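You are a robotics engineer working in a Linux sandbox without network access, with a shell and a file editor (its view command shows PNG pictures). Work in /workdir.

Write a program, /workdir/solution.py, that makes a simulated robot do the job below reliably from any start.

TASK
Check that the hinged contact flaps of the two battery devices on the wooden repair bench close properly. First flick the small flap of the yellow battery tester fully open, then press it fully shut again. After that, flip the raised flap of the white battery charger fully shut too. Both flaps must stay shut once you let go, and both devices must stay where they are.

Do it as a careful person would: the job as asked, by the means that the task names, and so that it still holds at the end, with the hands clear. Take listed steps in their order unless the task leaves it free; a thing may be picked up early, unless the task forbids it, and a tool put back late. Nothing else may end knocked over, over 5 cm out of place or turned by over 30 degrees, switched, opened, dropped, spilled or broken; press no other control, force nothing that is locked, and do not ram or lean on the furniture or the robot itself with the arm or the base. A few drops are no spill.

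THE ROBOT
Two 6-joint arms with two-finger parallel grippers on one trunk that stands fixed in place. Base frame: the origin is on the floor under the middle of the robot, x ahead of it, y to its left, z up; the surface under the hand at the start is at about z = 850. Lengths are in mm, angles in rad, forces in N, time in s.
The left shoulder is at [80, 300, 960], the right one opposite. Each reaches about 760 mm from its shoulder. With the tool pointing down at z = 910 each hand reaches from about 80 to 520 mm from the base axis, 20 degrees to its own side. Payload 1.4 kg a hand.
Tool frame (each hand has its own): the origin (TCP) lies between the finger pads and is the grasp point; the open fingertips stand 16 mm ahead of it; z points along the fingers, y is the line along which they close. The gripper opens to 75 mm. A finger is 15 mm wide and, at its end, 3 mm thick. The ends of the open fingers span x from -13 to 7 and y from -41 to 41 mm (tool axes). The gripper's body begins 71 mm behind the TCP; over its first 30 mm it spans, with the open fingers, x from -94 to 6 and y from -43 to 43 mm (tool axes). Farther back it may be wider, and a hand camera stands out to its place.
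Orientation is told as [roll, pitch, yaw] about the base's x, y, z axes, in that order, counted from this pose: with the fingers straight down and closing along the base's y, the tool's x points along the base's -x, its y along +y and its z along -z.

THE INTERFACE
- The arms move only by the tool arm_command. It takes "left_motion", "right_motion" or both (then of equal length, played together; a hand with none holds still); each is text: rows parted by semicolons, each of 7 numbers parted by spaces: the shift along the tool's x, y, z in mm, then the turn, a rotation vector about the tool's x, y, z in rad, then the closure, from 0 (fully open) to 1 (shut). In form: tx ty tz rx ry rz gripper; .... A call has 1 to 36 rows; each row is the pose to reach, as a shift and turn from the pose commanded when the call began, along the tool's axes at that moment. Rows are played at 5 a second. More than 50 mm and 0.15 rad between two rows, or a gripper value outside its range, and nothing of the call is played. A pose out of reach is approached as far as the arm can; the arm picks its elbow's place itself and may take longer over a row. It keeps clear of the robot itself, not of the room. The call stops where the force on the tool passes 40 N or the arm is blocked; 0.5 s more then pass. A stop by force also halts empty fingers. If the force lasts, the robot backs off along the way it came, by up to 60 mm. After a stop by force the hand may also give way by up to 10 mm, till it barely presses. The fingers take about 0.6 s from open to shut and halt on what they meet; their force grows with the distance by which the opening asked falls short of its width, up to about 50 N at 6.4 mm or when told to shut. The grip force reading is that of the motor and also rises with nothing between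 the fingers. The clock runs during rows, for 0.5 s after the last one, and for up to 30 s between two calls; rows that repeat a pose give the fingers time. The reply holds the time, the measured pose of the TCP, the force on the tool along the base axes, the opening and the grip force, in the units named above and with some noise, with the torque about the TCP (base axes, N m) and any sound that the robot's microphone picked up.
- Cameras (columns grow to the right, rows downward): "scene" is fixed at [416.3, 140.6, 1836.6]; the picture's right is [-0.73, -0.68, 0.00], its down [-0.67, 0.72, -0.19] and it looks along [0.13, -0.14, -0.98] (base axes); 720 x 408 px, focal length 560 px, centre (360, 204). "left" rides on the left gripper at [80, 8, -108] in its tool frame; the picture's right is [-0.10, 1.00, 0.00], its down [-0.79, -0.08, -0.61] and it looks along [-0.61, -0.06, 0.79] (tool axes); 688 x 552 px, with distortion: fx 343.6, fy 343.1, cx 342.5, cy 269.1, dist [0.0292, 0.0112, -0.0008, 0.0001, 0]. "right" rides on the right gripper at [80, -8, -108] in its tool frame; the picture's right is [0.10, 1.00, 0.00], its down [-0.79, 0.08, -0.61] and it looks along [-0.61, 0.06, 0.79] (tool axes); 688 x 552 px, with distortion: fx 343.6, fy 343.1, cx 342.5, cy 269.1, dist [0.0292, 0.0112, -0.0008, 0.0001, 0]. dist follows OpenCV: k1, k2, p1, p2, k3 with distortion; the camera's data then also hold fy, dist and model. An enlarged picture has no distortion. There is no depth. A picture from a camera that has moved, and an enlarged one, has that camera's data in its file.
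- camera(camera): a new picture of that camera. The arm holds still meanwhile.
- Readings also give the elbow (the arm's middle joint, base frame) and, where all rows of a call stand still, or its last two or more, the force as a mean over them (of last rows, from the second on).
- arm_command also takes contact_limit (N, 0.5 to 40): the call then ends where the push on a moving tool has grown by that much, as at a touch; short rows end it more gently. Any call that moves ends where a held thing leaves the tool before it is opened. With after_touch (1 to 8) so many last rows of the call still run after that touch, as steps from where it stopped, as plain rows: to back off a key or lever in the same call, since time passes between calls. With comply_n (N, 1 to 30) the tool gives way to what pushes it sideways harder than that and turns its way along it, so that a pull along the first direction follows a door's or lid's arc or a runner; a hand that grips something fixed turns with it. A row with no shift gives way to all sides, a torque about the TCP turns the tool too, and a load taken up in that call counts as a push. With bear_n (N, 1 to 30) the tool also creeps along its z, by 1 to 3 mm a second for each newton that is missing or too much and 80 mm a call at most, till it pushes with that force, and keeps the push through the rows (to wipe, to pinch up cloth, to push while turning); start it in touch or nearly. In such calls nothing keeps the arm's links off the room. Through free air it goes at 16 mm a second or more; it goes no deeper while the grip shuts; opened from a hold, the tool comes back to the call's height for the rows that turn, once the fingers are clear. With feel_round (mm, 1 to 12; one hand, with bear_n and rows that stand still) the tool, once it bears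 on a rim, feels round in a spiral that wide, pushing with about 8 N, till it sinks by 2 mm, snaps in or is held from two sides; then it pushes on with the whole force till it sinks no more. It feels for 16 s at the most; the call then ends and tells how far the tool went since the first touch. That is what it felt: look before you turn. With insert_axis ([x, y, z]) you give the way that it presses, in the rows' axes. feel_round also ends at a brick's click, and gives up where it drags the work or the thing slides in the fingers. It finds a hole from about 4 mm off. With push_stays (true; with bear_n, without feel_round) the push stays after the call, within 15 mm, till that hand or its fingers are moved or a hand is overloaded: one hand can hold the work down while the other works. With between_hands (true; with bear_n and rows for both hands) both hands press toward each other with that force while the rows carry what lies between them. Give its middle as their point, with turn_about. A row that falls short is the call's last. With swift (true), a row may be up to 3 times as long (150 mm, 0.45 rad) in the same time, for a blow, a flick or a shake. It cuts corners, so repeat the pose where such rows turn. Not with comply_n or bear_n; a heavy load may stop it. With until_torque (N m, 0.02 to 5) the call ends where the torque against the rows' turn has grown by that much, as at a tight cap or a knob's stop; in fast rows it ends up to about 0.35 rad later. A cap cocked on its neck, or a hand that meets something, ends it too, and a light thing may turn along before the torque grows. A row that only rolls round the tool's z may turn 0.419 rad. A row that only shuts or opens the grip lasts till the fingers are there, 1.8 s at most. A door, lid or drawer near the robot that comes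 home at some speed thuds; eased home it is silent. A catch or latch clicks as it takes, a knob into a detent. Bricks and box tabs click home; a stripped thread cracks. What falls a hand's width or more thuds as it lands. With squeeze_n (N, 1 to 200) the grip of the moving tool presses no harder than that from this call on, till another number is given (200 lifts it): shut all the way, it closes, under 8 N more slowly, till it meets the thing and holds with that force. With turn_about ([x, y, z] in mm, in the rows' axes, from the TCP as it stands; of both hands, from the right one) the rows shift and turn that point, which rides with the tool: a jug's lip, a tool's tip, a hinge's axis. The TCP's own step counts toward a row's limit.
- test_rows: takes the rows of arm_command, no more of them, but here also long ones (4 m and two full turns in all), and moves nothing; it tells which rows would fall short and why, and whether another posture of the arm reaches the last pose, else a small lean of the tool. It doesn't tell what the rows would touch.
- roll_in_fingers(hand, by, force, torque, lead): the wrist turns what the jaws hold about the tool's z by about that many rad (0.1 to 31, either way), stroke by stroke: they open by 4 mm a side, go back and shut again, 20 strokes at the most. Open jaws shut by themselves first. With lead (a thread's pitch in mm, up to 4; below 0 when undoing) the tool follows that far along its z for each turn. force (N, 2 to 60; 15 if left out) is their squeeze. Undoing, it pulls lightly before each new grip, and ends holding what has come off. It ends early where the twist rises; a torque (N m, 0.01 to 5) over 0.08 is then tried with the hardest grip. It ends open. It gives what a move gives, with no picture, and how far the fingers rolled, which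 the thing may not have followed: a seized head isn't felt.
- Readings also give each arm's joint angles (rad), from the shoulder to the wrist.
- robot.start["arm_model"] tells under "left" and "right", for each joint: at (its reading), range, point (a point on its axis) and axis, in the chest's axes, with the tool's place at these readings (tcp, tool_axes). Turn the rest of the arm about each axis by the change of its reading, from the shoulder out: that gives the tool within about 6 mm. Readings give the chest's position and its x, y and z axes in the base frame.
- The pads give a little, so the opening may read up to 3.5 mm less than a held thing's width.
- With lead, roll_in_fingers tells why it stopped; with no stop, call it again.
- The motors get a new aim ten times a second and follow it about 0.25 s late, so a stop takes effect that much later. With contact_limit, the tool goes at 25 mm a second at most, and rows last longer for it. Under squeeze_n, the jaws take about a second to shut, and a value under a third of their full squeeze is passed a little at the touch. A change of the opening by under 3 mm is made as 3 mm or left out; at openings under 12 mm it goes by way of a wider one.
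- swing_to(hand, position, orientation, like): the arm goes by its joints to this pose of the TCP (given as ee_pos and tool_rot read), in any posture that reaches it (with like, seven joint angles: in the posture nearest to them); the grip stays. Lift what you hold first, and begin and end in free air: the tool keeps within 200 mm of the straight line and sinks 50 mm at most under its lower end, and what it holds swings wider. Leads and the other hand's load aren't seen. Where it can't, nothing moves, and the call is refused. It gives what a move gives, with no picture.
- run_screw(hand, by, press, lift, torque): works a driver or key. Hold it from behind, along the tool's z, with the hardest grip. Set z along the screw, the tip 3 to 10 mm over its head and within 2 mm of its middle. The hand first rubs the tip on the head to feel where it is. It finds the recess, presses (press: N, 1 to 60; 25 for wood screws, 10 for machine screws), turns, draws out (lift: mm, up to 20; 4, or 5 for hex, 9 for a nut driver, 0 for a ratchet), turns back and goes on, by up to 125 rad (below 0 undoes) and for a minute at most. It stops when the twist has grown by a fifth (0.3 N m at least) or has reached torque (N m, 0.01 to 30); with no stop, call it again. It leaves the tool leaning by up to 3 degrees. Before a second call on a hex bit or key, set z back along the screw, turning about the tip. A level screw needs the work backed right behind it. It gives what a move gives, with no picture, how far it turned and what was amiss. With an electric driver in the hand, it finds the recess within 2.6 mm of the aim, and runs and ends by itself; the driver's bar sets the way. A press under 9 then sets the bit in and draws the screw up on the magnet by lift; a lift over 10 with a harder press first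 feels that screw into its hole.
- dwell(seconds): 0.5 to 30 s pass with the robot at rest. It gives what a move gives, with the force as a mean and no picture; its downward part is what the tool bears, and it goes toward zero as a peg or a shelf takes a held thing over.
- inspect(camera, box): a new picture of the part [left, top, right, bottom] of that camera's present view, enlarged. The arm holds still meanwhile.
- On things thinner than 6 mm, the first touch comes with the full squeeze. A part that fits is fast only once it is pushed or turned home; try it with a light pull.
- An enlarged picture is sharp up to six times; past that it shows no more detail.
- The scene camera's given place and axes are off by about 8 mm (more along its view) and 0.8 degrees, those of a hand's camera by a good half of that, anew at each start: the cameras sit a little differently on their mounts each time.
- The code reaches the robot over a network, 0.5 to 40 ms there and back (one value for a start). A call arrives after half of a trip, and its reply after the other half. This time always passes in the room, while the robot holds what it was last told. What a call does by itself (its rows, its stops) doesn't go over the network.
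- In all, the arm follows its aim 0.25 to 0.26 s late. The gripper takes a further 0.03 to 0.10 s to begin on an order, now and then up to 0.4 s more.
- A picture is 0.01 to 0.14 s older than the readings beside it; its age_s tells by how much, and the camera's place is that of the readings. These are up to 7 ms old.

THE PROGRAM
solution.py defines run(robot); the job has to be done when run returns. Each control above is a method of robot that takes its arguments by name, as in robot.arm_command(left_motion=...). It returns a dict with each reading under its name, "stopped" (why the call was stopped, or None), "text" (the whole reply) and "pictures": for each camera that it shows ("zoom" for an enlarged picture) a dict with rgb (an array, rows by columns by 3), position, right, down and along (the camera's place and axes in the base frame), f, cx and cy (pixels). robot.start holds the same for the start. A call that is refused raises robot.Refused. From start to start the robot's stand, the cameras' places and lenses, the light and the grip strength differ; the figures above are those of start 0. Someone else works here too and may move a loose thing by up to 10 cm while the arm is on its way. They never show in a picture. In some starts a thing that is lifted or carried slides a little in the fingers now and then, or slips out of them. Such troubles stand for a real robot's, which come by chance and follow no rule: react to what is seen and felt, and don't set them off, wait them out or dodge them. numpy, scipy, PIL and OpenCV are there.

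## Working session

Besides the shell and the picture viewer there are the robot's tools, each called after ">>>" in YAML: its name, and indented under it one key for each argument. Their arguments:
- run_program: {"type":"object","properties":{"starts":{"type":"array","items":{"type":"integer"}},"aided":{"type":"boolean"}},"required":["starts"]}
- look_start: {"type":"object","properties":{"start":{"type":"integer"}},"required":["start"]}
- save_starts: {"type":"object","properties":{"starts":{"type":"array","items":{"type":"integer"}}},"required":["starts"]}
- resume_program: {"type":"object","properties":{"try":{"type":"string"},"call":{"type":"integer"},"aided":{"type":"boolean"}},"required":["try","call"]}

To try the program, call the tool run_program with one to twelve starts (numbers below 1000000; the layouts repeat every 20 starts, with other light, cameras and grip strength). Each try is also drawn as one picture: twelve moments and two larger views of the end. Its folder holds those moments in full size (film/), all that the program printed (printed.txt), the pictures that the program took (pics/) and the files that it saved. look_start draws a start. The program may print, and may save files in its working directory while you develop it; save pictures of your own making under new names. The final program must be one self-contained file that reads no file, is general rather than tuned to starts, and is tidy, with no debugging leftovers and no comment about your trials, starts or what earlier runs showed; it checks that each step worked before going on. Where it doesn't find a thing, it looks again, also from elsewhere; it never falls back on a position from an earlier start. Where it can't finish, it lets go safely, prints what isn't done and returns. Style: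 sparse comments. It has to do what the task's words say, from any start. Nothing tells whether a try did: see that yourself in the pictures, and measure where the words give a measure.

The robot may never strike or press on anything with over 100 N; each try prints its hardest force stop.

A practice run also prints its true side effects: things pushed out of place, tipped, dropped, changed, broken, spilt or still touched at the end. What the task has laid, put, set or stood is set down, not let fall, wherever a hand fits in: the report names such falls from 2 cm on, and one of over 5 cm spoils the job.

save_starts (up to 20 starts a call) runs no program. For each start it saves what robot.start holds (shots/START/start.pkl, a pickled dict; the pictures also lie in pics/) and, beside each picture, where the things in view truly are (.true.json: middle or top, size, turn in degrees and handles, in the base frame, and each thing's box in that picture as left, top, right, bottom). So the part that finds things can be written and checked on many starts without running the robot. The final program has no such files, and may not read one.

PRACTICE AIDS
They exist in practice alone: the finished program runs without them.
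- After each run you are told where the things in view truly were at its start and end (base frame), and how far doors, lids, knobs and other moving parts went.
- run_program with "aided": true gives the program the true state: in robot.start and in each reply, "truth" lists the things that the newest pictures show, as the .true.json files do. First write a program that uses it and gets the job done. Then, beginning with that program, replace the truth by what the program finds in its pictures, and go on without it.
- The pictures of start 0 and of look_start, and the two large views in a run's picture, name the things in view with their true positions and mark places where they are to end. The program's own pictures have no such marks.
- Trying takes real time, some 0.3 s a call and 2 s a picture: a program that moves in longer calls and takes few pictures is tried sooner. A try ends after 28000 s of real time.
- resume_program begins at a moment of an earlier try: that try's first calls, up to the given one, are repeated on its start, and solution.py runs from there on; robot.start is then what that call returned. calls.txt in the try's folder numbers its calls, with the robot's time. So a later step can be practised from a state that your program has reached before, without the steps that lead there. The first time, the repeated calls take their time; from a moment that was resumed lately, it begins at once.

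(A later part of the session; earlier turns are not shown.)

>>> run_program:
  starts: [1,2,3,4,5]
  aided: true

```text
start 1: the program ran to its end; ended at 66 s after 39 calls; force stops 0; side effects: none; picture: runs/009_start1/film.png
truly, at the start (base frame, mm): battery tester contact flap middle [632.0, 114.0, 930.0], turned to -3.0 degrees (shut 0.0, open 115.0); charger contact flap middle [609.0, -121.0, 946.0], turned to 115.0 degrees (shut 0.0, open 115.0); battery charger plug middle [532.0, -230.0, 871.0], turned 89.0 degrees; battery tester test button middle [598.0, 170.0, 878.0], slid to -0.0 (shut 0.0, open 3.0); battery charger cord middle [619.0, -198.0, 862.0]; battery tester middle [611.0, 150.0, 889.0], turned -90.0 degrees; hand tools drawer middle [537.0, -118.0, 731.0], slid to 0.0 (shut 0.0, open 300.0); amplifier valve middle [695.0, 255.0, 893.0], turned -90.0 degrees; charger charge button middle [565.0, -42.0, 875.0], slid to -0.0 (shut 0.0, open 3.0); components drawer middle [537.0, 525.0, 731.0], slid to 0.0 (shut 0.0, open 300.0); red test lead middle [699.0, 395.0, 853.0]; battery charger middle [610.0, -60.0, 888.0], turned 180.0 degrees; pickup bobbin middle [696.0, -95.0, 858.0], turned -94.0 degrees; amplifier valve middle [780.0, 255.0, 893.0], turned -90.0 degrees; red test lead second plug middle [798.0, 345.0, 858.0], turned 0.0 degrees; pickup bobbin middle [745.0, -95.0, 858.0], turned -89.0 degrees
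truly, at the end (base frame, mm): battery tester contact flap middle [633.0, 113.0, 930.0], turned to -3.0 degrees (shut 0.0, open 115.0); charger contact flap middle [609.0, -92.0, 927.0], turned to -3.0 degrees (shut 0.0, open 115.0); battery charger plug middle [532.0, -230.0, 871.0], turned 89.0 degrees; battery tester test button middle [598.0, 169.0, 878.0], slid to -0.0 (shut 0.0, open 3.0); battery charger cord middle [619.0, -198.0, 862.0]; battery tester middle [611.0, 149.0, 889.0], turned -90.0 degrees; amplifier valve middle [695.0, 255.0, 893.0], turned -90.0 degrees; charger charge button middle [565.0, -42.0, 875.0], slid to -0.0 (shut 0.0, open 3.0); pickup winder reset button middle [718.0, -370.0, 904.0], slid to -0.0 (shut 0.0, open 3.0); battery charger middle [610.0, -60.0, 888.0], turned 180.0 degrees; red test lead middle [699.0, 395.0, 853.0]; winder faceplate middle [775.0, -255.0, 941.0], turned to 0.0 degrees (shut 0.0, open 360.0); winder crank middle [775.0, -399.0, 969.0], turned to 0.0 degrees (shut 0.0, open 360.0); pickup bobbin middle [696.0, -95.0, 858.0], turned -94.0 degrees; amplifier valve middle [780.0, 255.0, 893.0], turned -90.0 degrees; pickup bobbin middle [745.0, -95.0, 858.0], turned -89.0 degrees
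truly, parts that move: battery tester contact flap turns from 0 (shut) to 115 (open) degrees: -3 at the start, -3 to 115 on the way, -3 at the end; charger contact flap turns from 0 (shut) to 115 (open) degrees: 115 at the start, -3 to 115 on the way, -3 at the end; battery tester test button slides from 0 (shut) to 3 (open) mm: -0 at the start, -0 to -0 on the way, -0 at the end; hand tools drawer slides from 0 (shut) to 300 (open) mm: 0 at the start, 0 to 0 on the way, 0 at the end; charger charge button slides from 0 (shut) to 3 (open) mm: -0 at the start, -0 to -0 on the way, -0 at the end; components drawer slides from 0 (shut) to 300 (open) mm: 0 at the start, 0 to 0 on the way, 0 at the end; winder faceplate turns from 0 (shut) to 360 (open) degrees: 0 at the start, 0 to 0 on the way, 0 at the end; pickup winder reset button slides from 0 (shut) to 3 (open) mm: -0 at the start, -0 to -0 on the way, -0 at the end

start 2: the program ran to its end; ended at 72 s after 44 calls; force stops 0; side effects: none; picture: runs/009_start2/film.png
truly, at the start (base frame, mm): battery tester contact flap middle [632.0, 64.0, 930.0], turned to -3.0 degrees (shut 0.0, open 115.0); charger contact flap middle [609.0, -171.0, 946.0], turned to 115.0 degrees (shut 0.0, open 115.0); battery charger plug middle [532.0, -280.0, 871.0], turned 89.0 degrees; battery charger cord middle [619.0, -248.0, 862.0]; hand tools drawer middle [537.0, -168.0, 731.0], slid to 0.0 (shut 0.0, open 300.0); battery tester test button middle [598.0, 120.0, 878.0], slid to -0.0 (shut 0.0, open 3.0); charger charge button middle [565.0, -92.0, 875.0], slid to -0.0 (shut 0.0, open 3.0); components drawer middle [537.0, 475.0, 731.0], slid to 0.0 (shut 0.0, open 300.0); battery charger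 middle [610.0, -110.0, 888.0], turned 180.0 degrees; battery tester middle [611.0, 100.0, 889.0], turned -90.0 degrees; red test lead middle [699.0, 345.0, 853.0]; amplifier valve middle [695.0, 205.0, 893.0], turned -90.0 degrees; pickup bobbin middle [696.0, -145.0, 858.0], turned -94.0 degrees; pickup winder reset button middle [718.0, -420.0, 904.0], slid to -0.0 (shut 0.0, open 3.0); pickup bobbin middle [745.0, -145.0, 858.0], turned -89.0 degrees; winder faceplate middle [775.0, -305.0, 941.0], turned to 0.0 degrees (shut 0.0, open 360.0)
truly, at the end (base frame, mm): battery tester contact flap middle [633.0, 62.0, 930.0], turned to -3.0 degrees (shut 0.0, open 115.0); charger contact flap middle [609.0, -142.0, 927.0], turned to -3.0 degrees (shut 0.0, open 115.0); battery charger plug middle [532.0, -280.0, 871.0], turned 89.0 degrees; battery charger cord middle [619.0, -248.0, 862.0]; charger charge button middle [565.0, -92.0, 875.0], slid to -0.0 (shut 0.0, open 3.0); battery charger middle [610.0, -110.0, 888.0], turned 180.0 degrees; battery tester test button middle [599.0, 118.0, 878.0], slid to -0.0 (shut 0.0, open 3.0); hand tools drawer middle [537.0, -168.0, 731.0], slid to 0.0 (shut 0.0, open 300.0); battery tester middle [612.0, 98.0, 889.0], turned -90.0 degrees; amplifier valve middle [695.0, 205.0, 893.0], turned -90.0 degrees; pickup winder reset button middle [718.0, -420.0, 904.0], slid to -0.0 (shut 0.0, open 3.0); red test lead middle [699.0, 345.0, 853.0]; pickup bobbin middle [696.0, -145.0, 858.0], turned -94.0 degrees; winder faceplate middle [775.0, -305.0, 941.0], turned to 0.0 degrees (shut 0.0, open 360.0); winder crank middle [775.0, -449.0, 969.0], turned to 0.0 degrees (shut 0.0, open 360.0); pickup bobbin middle [745.0,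 -145.0, 858.0], turned -89.0 degrees
truly, parts that move: battery tester contact flap turns from 0 (shut) to 115 (open) degrees: -3 at the start, -3 to 115 on the way, -3 at the end; charger contact flap turns from 0 (shut) to 115 (open) degrees: 115 at the start, -3 to 115 on the way, -3 at the end; hand tools drawer slides from 0 (shut) to 300 (open) mm: 0 at the start, 0 to 0 on the way, 0 at the end; battery tester test button slides from 0 (shut) to 3 (open) mm: -0 at the start, -0 to -0 on the way, -0 at the end; charger charge button slides from 0 (shut) to 3 (open) mm: -0 at the start, -0 to -0 on the way, -0 at the end; components drawer slides from 0 (shut) to 300 (open) mm: 0 at the start, 0 to 0 on the way, 0 at the end; pickup winder reset button slides from 0 (shut) to 3 (open) mm: -0 at the start, -0 to -0 on the way, -0 at the end; winder faceplate turns from 0 (shut) to 360 (open) degrees: 0 at the start, 0 to 0 on the way, 0 at the end

start 3: the program ran to its end; ended at 66 s after 39 calls; force stops 0; side effects: none; picture: runs/009_start3/film.png
truly, at the start (base frame, mm): battery tester contact flap middle [632.0, 164.0, 930.0], turned to -3.0 degrees (shut 0.0, open 115.0); charger contact flap middle [609.0, -71.0, 946.0], turned to 115.0 degrees (shut 0.0, open 115.0); battery charger plug middle [532.0, -180.0, 871.0], turned 89.0 degrees; battery tester test button middle [598.0, 220.0, 878.0], slid to -0.0 (shut 0.0, open 3.0); battery tester middle [611.0, 200.0, 889.0], turned -90.0 degrees; battery charger cord middle [619.0, -148.0, 862.0]; amplifier valve middle [695.0, 305.0, 893.0], turned -90.0 degrees; hand tools drawer middle [537.0, -68.0, 731.0], slid to 0.0 (shut 0.0, open 300.0); pickup winder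 reset button middle [718.0, -320.0, 904.0], slid to -0.0 (shut 0.0, open 3.0); red test lead middle [699.0, 445.0, 853.0]; charger charge button middle [565.0, 8.0, 875.0], slid to -0.0 (shut 0.0, open 3.0); components drawer middle [537.0, 575.0, 731.0], slid to 0.0 (shut 0.0, open 300.0); battery charger middle [610.0, -10.0, 888.0], turned 180.0 degrees; amplifier valve middle [780.0, 305.0, 893.0], turned -90.0 degrees; winder crank middle [775.0, -349.0, 969.0], turned to 0.0 degrees (shut 0.0, open 360.0); winder faceplate middle [775.0, -205.0, 941.0], turned to 0.0 degrees (shut 0.0, open 360.0)
truly, at the end (base frame, mm): battery tester contact flap middle [632.0, 163.0, 930.0], turned to -3.0 degrees (shut 0.0, open 115.0); charger contact flap middle [609.0, -42.0, 927.0], turned to -3.0 degrees (shut 0.0, open 115.0); battery charger plug middle [532.0, -180.0, 871.0], turned 89.0 degrees; battery tester test button middle [598.0, 219.0, 878.0], slid to -0.0 (shut 0.0, open 3.0); battery tester middle [611.0, 199.0, 889.0], turned -90.0 degrees; battery charger cord middle [619.0, -148.0, 862.0]; amplifier valve middle [695.0, 305.0, 893.0], turned -90.0 degrees; pickup winder reset button middle [718.0, -320.0, 904.0], slid to -0.0 (shut 0.0, open 3.0); charger charge button middle [565.0, 8.0, 875.0], slid to -0.0 (shut 0.0, open 3.0); red test lead middle [699.0, 445.0, 853.0]; winder crank middle [775.0, -349.0, 969.0], turned to 0.0 degrees (shut 0.0, open 360.0); battery charger middle [610.0, -10.0, 888.0], turned 180.0 degrees; hand tools drawer middle [537.0, -68.0, 731.0], slid to 0.0 (shut 0.0, open 300.0); winder faceplate middle [775.0, -205.0, 941.0], turned to 0.0 degrees (shut 0.0, open 360.0); amplifier valve middle [780.0, 305.0, 893.0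], turned -90.0 degrees; components drawer middle [537.0, 575.0, 731.0], slid to 0.0 (shut 0.0, open 300.0)
truly, parts that move: battery tester contact flap turns from 0 (shut) to 115 (open) degrees: -3 at the start, -3 to 115 on the way, -3 at the end; charger contact flap turns from 0 (shut) to 115 (open) degrees: 115 at the start, -3 to 115 on the way, -3 at the end; battery tester test button slides from 0 (shut) to 3 (open) mm: -0 at the start, -0 to -0 on the way, -0 at the end; hand tools drawer slides from 0 (shut) to 300 (open) mm: 0 at the start, 0 to 0 on the way, 0 at the end; pickup winder reset button slides from 0 (shut) to 3 (open) mm: -0 at the start, -0 to -0 on the way, -0 at the end; charger charge button slides from 0 (shut) to 3 (open) mm: -0 at the start, -0 to -0 on the way, -0 at the end; components drawer slides from 0 (shut) to 300 (open) mm: 0 at the start, 0 to 0 on the way, 0 at the end; winder crank turns from 0 (shut) to 360 (open) degrees: 0 at the start, 0 to 0 on the way, 0 at the end

start 4: the program ran to its end; ended at 67 s after 39 calls; force stops 0; side effects: none; picture: runs/009_start4/film.png
truly, at the start (base frame, mm): battery tester contact flap middle [632.0, 114.0, 930.0], turned to -3.0 degrees (shut 0.0, open 115.0); charger contact flap middle [609.0, -121.0, 946.0], turned to 115.0 degrees (shut 0.0, open 115.0); battery charger plug middle [532.0, -230.0, 871.0], turned 89.0 degrees; battery tester test button middle [598.0, 170.0, 878.0], slid to -0.0 (shut 0.0, open 3.0); battery charger cord middle [619.0, -198.0, 862.0]; battery tester middle [611.0, 150.0, 889.0], turned -90.0 degrees; hand tools drawer middle [537.0, -118.0, 731.0], slid to 0.0 (shut 0.0, open 300.0); amplifier valve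 middle [695.0, 255.0, 893.0], turned -90.0 degrees; components drawer middle [537.0, 525.0, 731.0], slid to 0.0 (shut 0.0, open 300.0); charger charge button middle [565.0, -42.0, 875.0], slid to -0.0 (shut 0.0, open 3.0); red test lead middle [699.0, 395.0, 853.0]; battery charger middle [610.0, -60.0, 888.0], turned 180.0 degrees; pickup winder reset button middle [718.0, -370.0, 904.0], slid to -0.0 (shut 0.0, open 3.0); pickup bobbin middle [696.0, -95.0, 858.0], turned -94.0 degrees; amplifier valve middle [780.0, 255.0, 893.0], turned -90.0 degrees; winder faceplate middle [775.0, -255.0, 941.0], turned to 0.0 degrees (shut 0.0, open 360.0)
truly, at the end (base frame, mm): battery tester contact flap middle [633.0, 113.0, 930.0], turned to -3.0 degrees (shut 0.0, open 115.0); charger contact flap middle [609.0, -92.0, 927.0], turned to -3.0 degrees (shut 0.0, open 115.0); battery charger plug middle [532.0, -230.0, 871.0], turned 89.0 degrees; battery tester test button middle [599.0, 169.0, 878.0], slid to -0.0 (shut 0.0, open 3.0); battery charger cord middle [619.0, -198.0, 862.0]; battery tester middle [611.0, 149.0, 889.0], turned -90.0 degrees; amplifier valve middle [695.0, 255.0, 893.0], turned -90.0 degrees; charger charge button middle [565.0, -42.0, 875.0], slid to -0.0 (shut 0.0, open 3.0); pickup winder reset button middle [718.0, -370.0, 904.0], slid to -0.0 (shut 0.0, open 3.0); red test lead middle [699.0, 395.0, 853.0]; battery charger middle [610.0, -60.0, 888.0], turned 180.0 degrees; hand tools drawer middle [537.0, -118.0, 731.0], slid to 0.0 (shut 0.0, open 300.0); winder faceplate middle [775.0, -255.0, 941.0], turned to 0.0 degrees (shut 0.0, open 360.0); winder crank middle [775.0, -399.0, 969.0], turned to 0.0 degrees (shut 0.0, open 360.0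); pickup bobbin middle [696.0, -95.0, 858.0], turned -94.0 degrees; amplifier valve middle [780.0, 255.0, 893.0], turned -90.0 degrees
truly, parts that move: battery tester contact flap turns from 0 (shut) to 115 (open) degrees: -3 at the start, -3 to 115 on the way, -3 at the end; charger contact flap turns from 0 (shut) to 115 (open) degrees: 115 at the start, -3 to 115 on the way, -3 at the end; battery tester test button slides from 0 (shut) to 3 (open) mm: -0 at the start, -0 to -0 on the way, -0 at the end; hand tools drawer slides from 0 (shut) to 300 (open) mm: 0 at the start, 0 to 0 on the way, 0 at the end; components drawer slides from 0 (shut) to 300 (open) mm: 0 at the start, 0 to 0 on the way, 0 at the end; charger charge button slides from 0 (shut) to 3 (open) mm: -0 at the start, -0 to -0 on the way, -0 at the end; pickup winder reset button slides from 0 (shut) to 3 (open) mm: -0 at the start, -0 to -0 on the way, -0 at the end; winder faceplate turns from 0 (shut) to 360 (open) degrees: 0 at the start, 0 to 0 on the way, 0 at the end

start 5: the program ran to its end; ended at 68 s after 41 calls; force stops 0; side effects: none; picture: runs/009_start5/film.png
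truly, at the start (base frame, mm): battery tester contact flap middle [632.0, 64.0, 930.0], turned to -3.0 degrees (shut 0.0, open 115.0); charger contact flap middle [609.0, -171.0, 946.0], turned to 115.0 degrees (shut 0.0, open 115.0); battery charger plug middle [532.0, -280.0, 871.0], turned 89.0 degrees; battery charger cord middle [619.0, -248.0, 862.0]; hand tools drawer middle [537.0, -168.0, 731.0], slid to 0.0 (shut 0.0, open 300.0); battery tester test button middle [598.0, 120.0, 878.0], slid to -0.0 (shut 0.0, open 3.0); charger charge button middle [565.0, -92.0, 875.0], slid to -0.0 (shut 0.0, open 3.0); components drawer middle [537.0, 475.0, 731.0], slid to 0.0 (shut 0.0, open 300.0); battery charger middle [610.0, -110.0, 888.0], turned 180.0 degrees; battery tester middle [611.0, 100.0, 889.0], turned -90.0 degrees; red test lead middle [699.0, 345.0, 853.0]; amplifier valve middle [695.0, 205.0, 893.0], turned -90.0 degrees; pickup bobbin middle [696.0, -145.0, 858.0], turned -94.0 degrees; pickup winder reset button middle [718.0, -420.0, 904.0], slid to -0.0 (shut 0.0, open 3.0); winder faceplate middle [775.0, -305.0, 941.0], turned to 0.0 degrees (shut 0.0, open 360.0); pickup bobbin middle [745.0, -145.0, 858.0], turned -89.0 degrees
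truly, at the end (base frame, mm): battery tester contact flap middle [632.0, 63.0, 930.0], turned to -3.0 degrees (shut 0.0, open 115.0); charger contact flap middle [609.0, -142.0, 927.0], turned to -3.0 degrees (shut 0.0, open 115.0); battery charger plug middle [532.0, -280.0, 871.0], turned 89.0 degrees; battery charger cord middle [619.0, -248.0, 862.0]; charger charge button middle [565.0, -92.0, 875.0], slid to -0.0 (shut 0.0, open 3.0); battery tester test button middle [598.0, 119.0, 878.0], slid to -0.0 (shut 0.0, open 3.0); battery charger middle [610.0, -110.0, 888.0], turned 180.0 degrees; battery tester middle [611.0, 99.0, 889.0], turned -90.0 degrees; amplifier valve middle [695.0, 205.0, 893.0], turned -90.0 degrees; hand tools drawer middle [537.0, -168.0, 731.0], slid to 0.0 (shut 0.0, open 300.0); red test lead middle [699.0, 345.0, 853.0]; pickup winder reset button middle [718.0, -420.0, 904.0], slid to -0.0 (shut 0.0, open 3.0); components drawer middle [537.0, 475.0, 731.0], slid to 0.0 (shut 0.0, open 300.0); pickup bobbin middle [696.0, -145.0, 858.0], turned -94.0 degrees; winder faceplate middle [775.0, -305.0, 941.0], turned to 0.0 degrees (shut 0.0, open 360.0); winder crank middle [775.0, -449.0, 969.0], turned to 0.0 degrees (shut 0.0, open 360.0)
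truly, parts that move: battery tester contact flap turns from 0 (shut) to 115 (open) degrees: -3 at the start, -3 to 115 on the way, -3 at the end; charger contact flap turns from 0 (shut) to 115 (open) degrees: 115 at the start, -3 to 115 on the way, -3 at the end; hand tools drawer slides from 0 (shut) to 300 (open) mm: 0 at the start, 0 to 0 on the way, 0 at the end; battery tester test button slides from 0 (shut) to 3 (open) mm: -0 at the start, -0 to -0 on the way, -0 at the end; charger charge button slides from 0 (shut) to 3 (open) mm: -0 at the start, -0 to -0 on the way, -0 at the end; components drawer slides from 0 (shut) to 300 (open) mm: 0 at the start, 0 to 0 on the way, 0 at the end; pickup winder reset button slides from 0 (shut) to 3 (open) mm: -0 at the start, -0 to -0 on the way, -0 at the end; winder faceplate turns from 0 (shut) to 360 (open) degrees: 0 at the start, 0 to 0 on the way, 0 at the end
```

```bash
cd /workdir && ls runs/009_start1; for s in 1 2; do echo == $s; cat runs/009_start$s/log.txt | sed -E 's/c\[6[0-9]+, -[0-9]+, 888\]\/180\/1//; s/aim \[[^]]*\] //' | cut -c1-200; done; for s in 3 4 5; do echo == $s; grep -E "LOOK|PLAN|SURVEY" runs/009_start$s/log.txt | cut -c1-150; done
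```

```text
calls.txt
film
film.png
log.txt
looks.pkl
moves.pkl
pics
printed.txt
solution.py
== 1
SURVEY 0 tester q=0.81 (array([618. , 166.3, 850. ]), -0.8) -2.9
PLAN plan_opening left heading -21 dip 25
  t=2.9 l rel  off [-1.8  0.9 -6.3] F [-1.1, -0.4, -1.8]  test=-3.0 char=115.0 t[611, 150, 889]/-90/0  [] 
  t=4.8 l rel  off [0.1 0.3 0.2] F [0.4, -0.8, 0.4]  test=-3.0 char=115.0  t[611, 150, 889]/-90/0 [] 
  t=7.9 l rel  off [-0.5  1.3  4.5] F [-1.9, 1.5, 1.8]  test=-3.0 char=115.0 t[611, 150, 889]/-90/0  [] 
LOOK 1 tester q=0.90 place [610.1 146.8 847.4] change [ -7.9 -19.5  -2.6] lean [ 1.2 -1.3 -0.7] angle -1.9  test=-3.0 char=115.0 t[611, 150, 889]/-90/0 
  t=10.6 l rel [ 66.1   0.2 -15.9] off [ 1.9 -0.2  6.1] F [0.2, 0.0, 1.6]  test=-3.0 char=115.0 t[611, 150, 889]/-90/0  [] 
  t=11.7 l rel [ 67.3  -0.1 -19.7] off [ 2.  -0.   6.5] F [0.6, 1.1, 2.0]  test=-3.0 char=115.0 t[611, 150, 889]/-90/0  [] 
LOOK 2 tester q=0.92 place [611.6 148.  849.1] change [1.5 1.2 1.7] lean [ 1.1 -0.9 -0.8] angle -3.2  test=-3.0 char=115.0 t[611, 150, 889]/-90/0 
  t=13.9 l rel [ 33.6   1.2 -23.8] off [-0.6 -1.2  4.7] F [-5.3, 0.6, 2.0]  test=-3.0 char=115.0 t[611, 150, 889]/-90/0  [] 
  t=14.8 l rel [ 31.9   0.5 -22.6] off [-0.7 -1.3  4.7] F [-4.4, 1.0, 0.7]  test=-3.0 char=115.0 t[611, 150, 889]/-90/0  [] 
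  t=16.9 l rel [-1.4 -0.7 32.2] off [-1.  -0.6  4.7] F [-5.7, 0.6, -0.2]  test=115.0 char=115.0 t[612, 150, 889]/-90/0  ['heard: thud'] 
  t=19.1 l rel [ 88.7 -32.7  78.1] off [ 5.2 -1.6 -1.9] F [4.0, -1.6, -0.4]  test=115.0 char=115.0 t[612, 150, 889]/-90/0  [] 
LOOK 3 tester q=0.95 place [612.2 148.7 847.8] change [ 0.6  0.7 -1.3] lean [ 1.4 -1.2 -0. ] angle 117.6  test=115.0 char=115.0 t[612, 150, 889]/-90/0 
PLAN plan_shutting left heading -41 dip 15
  t=22.2 l rel [ 77.7 -63.3  80.8] off [-1.1 -0.9  0.8] F [-4.0, -1.4, -0.3]  test=115.0 char=115.0 t[612, 150, 889]/-90/0  [] 
LOOK 4 tester q=0.93 place [611.8 149.1 849. ] change [-0.4  0.4  1.1] lean [ 1.3 -1.4  0. ] angle 115.6  test=115.0 char=115.0 t[612, 150, 889]/-90/0 
  t=25.0 l rel [-49.3  -4.4  70.1] off [-1.6  2.   5.1] F [-7.4, 1.0, -0.4]  test=115.0 char=115.0 t[612, 150, 889]/-90/0  [] 
  t=26.1 l rel [-50.3  -2.8  66.1] off [-1.8  1.8  4.7] F [-7.7, 0.8, 0.0]  test=115.0 char=115.0 t[612, 150, 889]/-90/0  [] 
  t=28.0 l rel [-53.5  -2.4  32.2] off [ 0.7  1.7 10.9] F [1.0, 0.2, 2.2]  test=115.0 char=115.0 t[612, 150, 889]/-90/0  [] 
  t=29.1 l rel [-51.9  -2.3  26.3] off [0.8 1.7 9.3] F [1.0, 0.3, 1.4]  test=115.0 char=115.0 t[612, 150, 889]/-90/0  [] 
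  t=32.3 l rel [26.5 -3.3 10.3] off [ 1.3  2.6 -8.3] F [5.3, 0.5, -1.7]  test=-3.0 char=115.0 t[611, 149, 889]/-90/0  ['heard: thud'] 
  t=34.6 l rel [24.9 -1.9  5.1] off [ 3.7  1.2 18. ] F [-1.5, 0.1, 2.7]  test=-3.0 char=115.0 t[611, 149, 889]/-90/0  [] 
  t=36.9 l rel [ 71.9 -64.3  76.8] off [ 4.7 -0.1 -3.2] F [4.0, -0.7, -0.5]  test=-3.0 char=115.0 t[611, 149, 889]/-90/0  [] 
LOOK 5 tester q=0.90 place [611.4 148.8 849.4] change [-0.5 -0.4  0.4] lean [ 1.4 -1.3 -0.2] angle -2.9  test=-3.0 char=115.0 t[611, 149, 889]/-90/0 
  t=39.1 l rel [ 118.1 -102.9   87.6] off [ 4.5  0.3 -1.5] F [3.4, -0.5, -1.1]  test=-3.0 char=115.0 t[611, 149, 889]/-90/0  [] 
  t=41.8 l rel [ 255.6 -186.    91.2] off [4.8 0.8 2.1] F [2.1, 0.6, 1.4]  test=-3.0 char=115.0  t[611, 149, 889]/-90/0 [] 
SURVEY 6 charger q=0.78 (array([615.5, -49.3, 850. ]), -0.4) 126.5
PLAN plan_shutting right heading 20 dip 45
  t=44.5 r rel [251.7 414.6   1.7] off [-0.3  0.6 -6.4] F [0.2, 0.1, -2.2]  test=-3.0 char=115.0 t[611, 149, 889]/-90/0  [] 
  t=46.5 r rel [252.  414.2  86.4] off [-0.6  1.  -1.6] F [3.0, 1.8, 1.7]  test=-3.0 char=115.0 t[611, 149, 889]/-90/0  [] 
  t=49.0 r rel [130.9 251.5  75.5] off [-2.2 -3.6 -1.1] F [-3.5, -2.0, -0.2]  test=-3.0 char=115.0  t[611, 149, 889]/-90/0 [] 
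LOOK 7 charger q=0.91 place [610.5 -57.8 851.6] change [-5.1 -8.6  1.6] lean [-1.5 -3.   0.8] angle 115.5  test=-3.0 char=115.0  t[611, 149, 889]/-90/0
  t=51.1 r rel [-30.   24.4  65.1] off [-2.6  1.   0.1] F [-6.2, -0.9, -2.1]  test=-3.0 char=115.0  t[611, 149, 889]/-90/0 [] 
  t=52.8 r rel [-30.8  20.   33.4] off [-0.8  1.2  7.5] F [0.4, -0.4, 1.8]  test=-3.0 char=115.0  t[611, 149, 889]/-90/0 [] 
  t=53.9 r rel [-30.9  19.9  28.2] off [0.5 1.2 7.5] F [0.0, 0.1, 1.7]  test=-3.0 char=115.0  t[611, 149, 889]/-90/0 [] 
  t=56.4 r rel [24.2 23.2 23.3] off [-1.  -1.6  2.9] F [-4.8, -2.0, -0.5]  test=-3.0 char=-3.0  t[611, 149, 889]/-90/0 ['heard: thud'] 
  t=58.7 r rel [27.5 17.8  6.7] off [ 3.1  0.7 16.3] F [0.7, -0.4, 2.8]  test=-3.0 char=-3.0  t[611, 149, 889]/-90/0 [] 
  t=61.3 r rel [-33.4  90.1  80.4] off [3.9 0.7 0.4] F [3.4, 1.9, 1.6]  test=-3.0 char=-3.0  t[611, 149, 889]/-90/0 [] 
LOOK 8 charger q=0.75 place [611.5 -60.  852.6] change [ 1.  -2.2  1. ] lean [-1.8 -3.   0.5] angle -2.2  test=-3.0 char=-3.0  t[611, 149, 889]/-90/0
  t=63.6 r rel [-50.1 147.7  89.9] off [4.3 0.5 1. ] F [3.5, 0.9, 1.0]  test=-3.0 char=-3.0  t[611, 149, 889]/-90/0 [] 
  t=66.1 r rel [-187.5  211.9   90. ] off [1.9 2.2 1.1] F [5.0, 0.3, 3.0]  test=-3.0 char=-3.0 t[611, 149, 889]/-90/0  [] 
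== 2
SURVEY 0 tester q=0.91 (array([610.8, 100.8, 850. ]), -0.7) -8.1
PLAN plan_opening left heading -21 dip 25
  t=3.0 l rel  off [-1.8 -0.4 -5.7] F [-0.1, -0.7, -1.7]  test=-3.0 char=115.0  t[611, 100, 889]/-90/0 [] 
  t=4.9 l rel  off [ 1.6 -0.3  1.2] F [3.1, -0.9, 2.1]  test=-3.0 char=115.0  t[611, 100, 889]/-90/0 [] 
  t=8.0 l rel  off [-0.4  1.   6.1] F [0.1, 0.3, 1.2]  test=-3.0 char=115.0 t[611, 100, 889]/-90/0  [] 
LOOK 1 tester q=0.90 place [633.5  96.3 809.3] change [ 22.7  -4.4 -40.7] lean [ 5.7  6.1 -0.3] angle -2.3  test=-3.0 char=115.0 t[611, 100, 889]/-90/0 
  t=11.0 l rel [ 71.4  -0.9 -21.4] off [-3.4  0.9  0.6] F [-7.4, 2.5, 2.6]  test=-3.0 char=115.0 t[611, 100, 889]/-90/0  [] 
  t=11.9 l rel [ 68.7   0.7 -20.9] off [-3.1 -0.   1.5] F [-2.5, 1.8, 1.6]  test=-3.0 char=115.0 t[611, 100, 889]/-90/0  [] 
LOOK 2 tester q=0.94 place [626.2 100.1 812.6] change [-7.3  3.7  3.3] lean [ 5.9  6.  -0.9] angle -3.0  test=-3.0 char=115.0 t[611, 100, 889]/-90/0 
  t=13.5 l rel [ 63.6   2.7 -28.5] off [-0.7 -1.5 -4.3] F [2.7, -1.3, -0.9]  test=-3.0 char=115.0 t[611, 100, 889]/-90/0  [] 
  t=14.6 l rel [ 65.5   1.5 -24.2] off [ 0.4 -2.2 -4.6] F [3.5, -2.0, -0.8]  test=-3.0 char=115.0 t[611, 100, 889]/-90/0  [] 
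  t=15.5 l rel [ 67.1   0.4 -23.1] off [ 0.6 -2.1 -5. ] F [4.3, -2.8, -2.1]  test=-3.0 char=115.0 t[611, 100, 889]/-90/0  [] 
  t=17.2 l rel [ 34.4  -0.3 -14.4] off [-2.8 -1.8  2.7] F [-5.7, 1.0, 0.4]  test=-3.0 char=115.0 t[612, 100, 889]/-90/0  [] 
  t=18.3 l rel [ 32.3  -0.3 -19.6] off [-3.1 -1.6  2.8] F [-4.7, 0.5, 0.4]  test=-3.0 char=115.0 t[612, 100, 889]/-90/0  [] 
  t=19.2 l rel [ 31.6  -0.7 -21.7] off [-3.3 -0.9  2.4] F [-5.1, 0.6, 1.3]  test=-3.0 char=115.0 t[612, 100, 889]/-90/0  [] 
  t=21.4 l rel [-4.6  1.1 39.6] off [-0.3 -2.   9.7] F [-3.9, 0.2, 0.1]  test=115.0 char=115.0 t[613, 99, 889]/-89/0  ['heard: thud'] 
  t=23.5 l rel [ 89.7 -32.6  81.1] off [ 4.3 -1.7  1.1] F [3.0, -1.4, 0.1]  test=115.0 char=115.0 t[613, 99, 889]/-89/0  [] 
LOOK 3 tester q=0.96 place [631.9  98.8 810.8] change [ 5.7 -1.2 -1.8] lean [5.6 6.2 0.3] angle 106.0  test=115.0 char=115.0 t[613, 99, 889]/-89/0 
PLAN plan_shutting left heading -36 dip 15
  t=26.6 l rel [ 85.7 -57.1  80.1] off [-3.8 -0.2  0.1] F [-4.4, -0.5, 0.0]  test=115.0 char=115.0 t[613, 99, 889]/-89/0  [] 
LOOK 4 tester q=0.97 place [633.1  96.3 816.1] change [ 1.2 -2.5  5.4] lean [4.3 5.8 0.7] angle 115.3  test=115.0 char=115.0 t[613, 99, 889]/-89/0 
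  t=29.4 l rel [-53.7  -4.3  70.8] off [-1.2  1.9  5.8] F [-9.0, 1.6, -0.8]  test=115.0 char=115.0 t[613, 99, 889]/-89/0  [] 
  t=30.5 l rel [-55.1  -3.2  67.9] off [-0.7  2.1  6.9] F [-7.8, 2.5, -1.0]  test=115.0 char=115.0 t[613, 99, 889]/-89/0  [] 
  t=32.4 l rel [-56.8  -2.4  31.2] off [ 1.   2.1 12.1] F [4.7, -0.2, 1.2]  test=115.0 char=115.0 t[613, 99, 889]/-89/0  [] 
  t=33.5 l rel [-56.1  -2.6  25.9] off [ 1.6  2.2 10.4] F [0.8, 1.1, 1.4]  test=115.0 char=115.0 t[613, 99, 889]/-89/0  [] 
  t=36.6 l rel [27.3 -2.4  8. ] off [ 1.3  2.3 -9.6] F [5.6, -0.8, -0.7]  test=-3.0 char=115.0 t[612, 98, 889]/-90/0  ['heard: thud'] 
  t=39.0 l rel [24.4 -1.3  5. ] off [ 4.6  0.9 19.2] F [0.4, 1.4, 1.8]  test=-3.0 char=115.0 t[612, 98, 889]/-90/0  [] 
  t=41.3 l rel [ 77.8 -56.3  79.3] off [ 4.1 -1.1 -0.7] F [5.1, -0.4, -0.3]  test=-3.0 char=115.0 t[612, 98, 889]/-90/0  [] 
LOOK 5 tester q=0.91 place [633.2  96.4 815.1] change [ 0.1  0.1 -1.1] lean [ 4.2  5.8 -0.3] angle -3.1  test=-3.0 char=115.0 t[612, 98, 889]/-90/0 
  t=43.6 l rel [129.4 -89.6 129.8] off [ 2.5 -1.  -3.1] F [2.3, -1.7, -1.3]  test=-3.0 char=115.0 t[612, 98, 889]/-90/0  [] 
  t=46.2 l rel [ 276.6 -236.3  134.8] off [3.2 0.1 1.9] F [1.4, -0.4, 2.0]  test=-3.0 char=115.0  t[612, 98, 889]/-90/0 [] 
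SURVEY 6 charger q=0.86 (array([ 609.7, -108.7,  850. ]), -1.2) 113.2
PLAN plan_shutting right heading 14 dip 45
  t=49.0 r rel [277.2 362.8  37.9] off [-2.1  0.2 -4.6] F [-0.3, 0.0, -0.9]  test=-3.0 char=115.0  t[612, 98, 889]/-90/0 [] 
  t=50.9 r rel [274.5 362.  122.5] off [ 0.6  0.9 -0. ] F [2.7, -0.3, 2.5]  test=-3.0 char=115.0  t[612, 98, 889]/-90/0 [] 
  t=53.5 r rel [164.1 248.4 110.5] off [-3.8 -2.6 -0.4] F [-4.5, -1.8, -0.9]  test=-3.0 char=115.0  t[612, 98, 889]/-90/0 [] 
LOOK 7 charger q=0.92 place [ 612.7 -111.   847.5] change [ 3.  -2.3 -2.5] lean [ 0.8 -0.5  0.4] angle 115.5  test=-3.0 char=115.0  t[612, 98, 889]/-90/0
  t=55.8 r rel [-31.3  24.8  66.1] off [-3.1  0.7  1.1] F [-4.5, 0.6, -1.0]  test=-3.0 char=115.0  t[612, 98, 889]/-90/0 [] 
  t=56.7 r rel [-32.   22.3  65.2] off [-2.7  0.6  1. ] F [-5.5, 0.3, -0.7]  test=-3.0 char=115.0  t[612, 98, 889]/-90/0 [] 
  t=58.4 r rel [-31.4  18.7  31.5] off [0.3 1.1 6.5] F [3.7, 0.0, 2.5]  test=-3.0 char=115.0  t[612, 98, 889]/-90/0 [] 
  t=59.5 r rel [-32.1  20.6  25.7] off [0.6 0.8 4.6] F [2.0, 0.7, 1.4]  test=-3.0 char=115.0  t[612, 98, 889]/-90/0 [] 
  t=62.0 r rel [25.  23.7 26. ] off [-1.4 -1.1  2.6] F [-5.0, -0.9, -0.9]  test=-3.0 char=-3.0  t[612, 98, 889]/-90/0 ['heard: thud'] 
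  t=64.3 r rel [26.8 18.7  5.9] off [ 3.3 -0.1 14.4] F [-0.5, -0.8, 2.8]  test=-3.0 char=-3.0  t[612, 98, 889]/-90/0 [] 
  t=66.8 r rel [-24.7  92.8  78.9] off [ 3.8  1.1 -1.1] F [3.9, 1.3, 0.5]  test=-3.0 char=-3.0  t[612, 98, 889]/-90/0 [] 
LOOK 8 charger q=0.74 place [ 613.7 -113.5  848. ] change [ 1.  -2.4  0.5] lean [ 1.  -0.3  0.2] angle -2.6  test=-3.0 char=-3.0  t[612, 98, 889]/-90/0
  t=69.2 r rel [-38.7 151.1  94.2] off [4.3 1.1 0.6] F [3.8, -0.1, 1.3]  test=-3.0 char=-3.0  t[612, 98, 889]/-90/0 [] 
  t=71.7 r rel [-137.   211.2   94.2] off [3.4 2.3 0.6] F [3.5, 0.6, 1.1]  test=-3.0 char=-3.0  t[612, 98, 889]/-90/0 [] 
== 3
SURVEY 0 tester q=0.86 (array([604.2, 203.9, 850. ]), -0.1) -4.6
PLAN plan_opening left heading -20 dip 25
LOOK 1 tester q=0.90 place [610.1 196.1 851.9] change [ 5.9 -7.8  1.9] lean [ 2.3 -2.1  0. ] angle -2.1  test=-3.0 char=115.0 t[611, 200, 889]/-90/0 c
LOOK 2 tester q=0.91 place [610.3 196.5 852.9] change [0.2 0.4 1.1] lean [ 1.9 -2.3 -0.1] angle -3.0  test=-3.0 char=115.0 t[611, 200, 889]/-90/0 c[61
LOOK 3 tester q=0.96 place [611.1 198.1 852.7] change [ 0.8  1.6 -0.3] lean [ 2.3 -2.1  0.8] angle 116.0  test=115.0 char=115.0 t[612, 200, 889]/-90/0
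PLAN plan_shutting left heading -45 dip 15
LOOK 4 tester q=0.94 place [611.3 197.1 850.6] change [ 0.2 -1.  -2. ] lean [ 2.2 -2.6  0.9] angle 115.4  test=115.0 char=115.0 t[612, 200, 889]/-90/0
LOOK 5 tester q=0.92 place [610.8 197.4 851.4] change [-0.4  0.3  0.8] lean [ 2.2 -2.7  0.5] angle -2.8  test=-3.0 char=115.0 t[611, 199, 889]/-90/0 c
SURVEY 6 charger q=0.82 (array([604.6,  -6.8, 850. ]), -0.1) 114.8
PLAN plan_shutting right heading 25 dip 45
LOOK 7 charger q=0.92 place [610.6  -6.2 855.2] change [6.  0.6 5.2] lean [ 0.6 -2.1 -1.2] angle 115.4  test=-3.0 char=115.0 c[610, -10, 888]/180/1 t[
LOOK 8 charger q=0.78 place [611.8  -8.8 856.2] change [ 1.2 -2.6  1. ] lean [ 0.6 -1.9 -1.5] angle -2.6  test=-3.0 char=-3.0 c[610, -10, 888]/180/1 t
== 4
SURVEY 0 tester q=0.90 (array([606.8, 158.7, 850. ]), 0.5) -7.1
PLAN plan_opening left heading -20 dip 25
LOOK 1 tester q=0.91 place [611.7 149.7 850.7] change [ 4.9 -9.1  0.7] lean [-0.8 -0.6 -0.6] angle -2.1  test=-3.0 char=115.0 t[611, 150, 889]/-90/0 c
LOOK 2 tester q=0.91 place [611.7 150.5 852.2] change [-0.1  0.8  1.5] lean [-1.1 -0.8 -0.5] angle -2.9  test=-3.0 char=115.0 t[611, 150, 889]/-90/0 c
LOOK 3 tester q=0.97 place [613.  150.9 851.6] change [ 1.3  0.4 -0.6] lean [-0.8 -0.7  0.3] angle 114.0  test=115.0 char=115.0 t[612, 149, 889]/-89/0
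PLAN plan_shutting left heading -45 dip 15
LOOK 4 tester q=0.94 place [611.1 150.9 851.4] change [-1.9  0.  -0.2] lean [-0.6 -0.3 -0.2] angle 116.3  test=115.0 char=115.0 t[612, 149, 889]/-89/0
LOOK 5 tester q=0.92 place [611.  150.1 851.9] change [-0.1 -0.7  0.5] lean [-0.6 -0.4 -0.6] angle -2.8  test=-3.0 char=115.0 t[611, 149, 889]/-90/0 c
SURVEY 6 charger q=0.86 (array([609.2, -51.3, 850. ]), -0.1) 115.0
PLAN plan_shutting right heading 20 dip 45
LOOK 7 charger q=0.92 place [613.6 -61.6 833.7] change [  4.5 -10.2 -16.3] lean [-1.2  3.2  1.1] angle 115.5  test=-3.0 char=115.0 c[610, -60, 888]/18
LOOK 8 charger q=0.75 place [613.9 -63.1 835.5] change [ 0.3 -1.6  1.8] lean [-1.1  3.3  0.9] angle -2.6  test=-3.0 char=-3.0 c[610, -60, 888]/180/1 t
== 5
SURVEY 0 tester q=0.90 (array([623.2, 112.8, 850. ]), 0.2) -1.3
PLAN plan_opening left heading -20 dip 25
LOOK 1 tester q=0.90 place [601.1  95.6 869.7] change [-22.1 -17.3  19.7] lean [-1.1 -5.  -1.6] angle -2.2  test=-3.0 char=115.0 t[611, 100, 889]/-90/
LOOK 2 tester q=0.92 place [601.1  97.7 871.3] change [-0.   2.1  1.6] lean [-1.7 -4.7 -1.6] angle -3.2  test=-3.0 char=115.0 t[611, 100, 889]/-90/0 c
LOOK 3 tester q=0.95 place [601.6  97.  871.1] change [ 0.5 -0.7 -0.2] lean [-1.2 -4.9 -0.7] angle 113.7  test=115.0 char=115.0 t[612, 99, 889]/-89/0 
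PLAN plan_shutting left heading -45 dip 15
LOOK 4 tester q=0.94 place [599.2  98.9 866.4] change [-2.3  2.  -4.7] lean [ 0.3 -4.9 -0.9] angle 116.4  test=115.0 char=115.0 t[612, 99, 889]/-89/0 
LOOK 5 tester q=0.91 place [599.3  98.9 867.5] change [ 0.  -0.   1.1] lean [ 0.3 -4.8 -1.4] angle -2.9  test=-3.0 char=115.0 t[611, 99, 889]/-90/0 c[
SURVEY 6 charger q=0.85 (array([622. , -99.1, 850. ]), -0.2) 116.8
PLAN plan_shutting right heading 15 dip 45
LOOK 7 charger q=0.92 place [ 606.6 -102.8  867.1] change [-15.5  -3.7  17.1] lean [ 0.1 -6.5 -0.4] angle 115.3  test=-3.0 char=115.0 c[610, -110, 888
LOOK 8 charger q=0.75 place [ 606.  -106.3  870.5] change [-0.6 -3.4  3.3] lean [ 0.5 -6.2 -0.6] angle -2.6  test=-3.0 char=-3.0 c[610, -110, 888]/180
```

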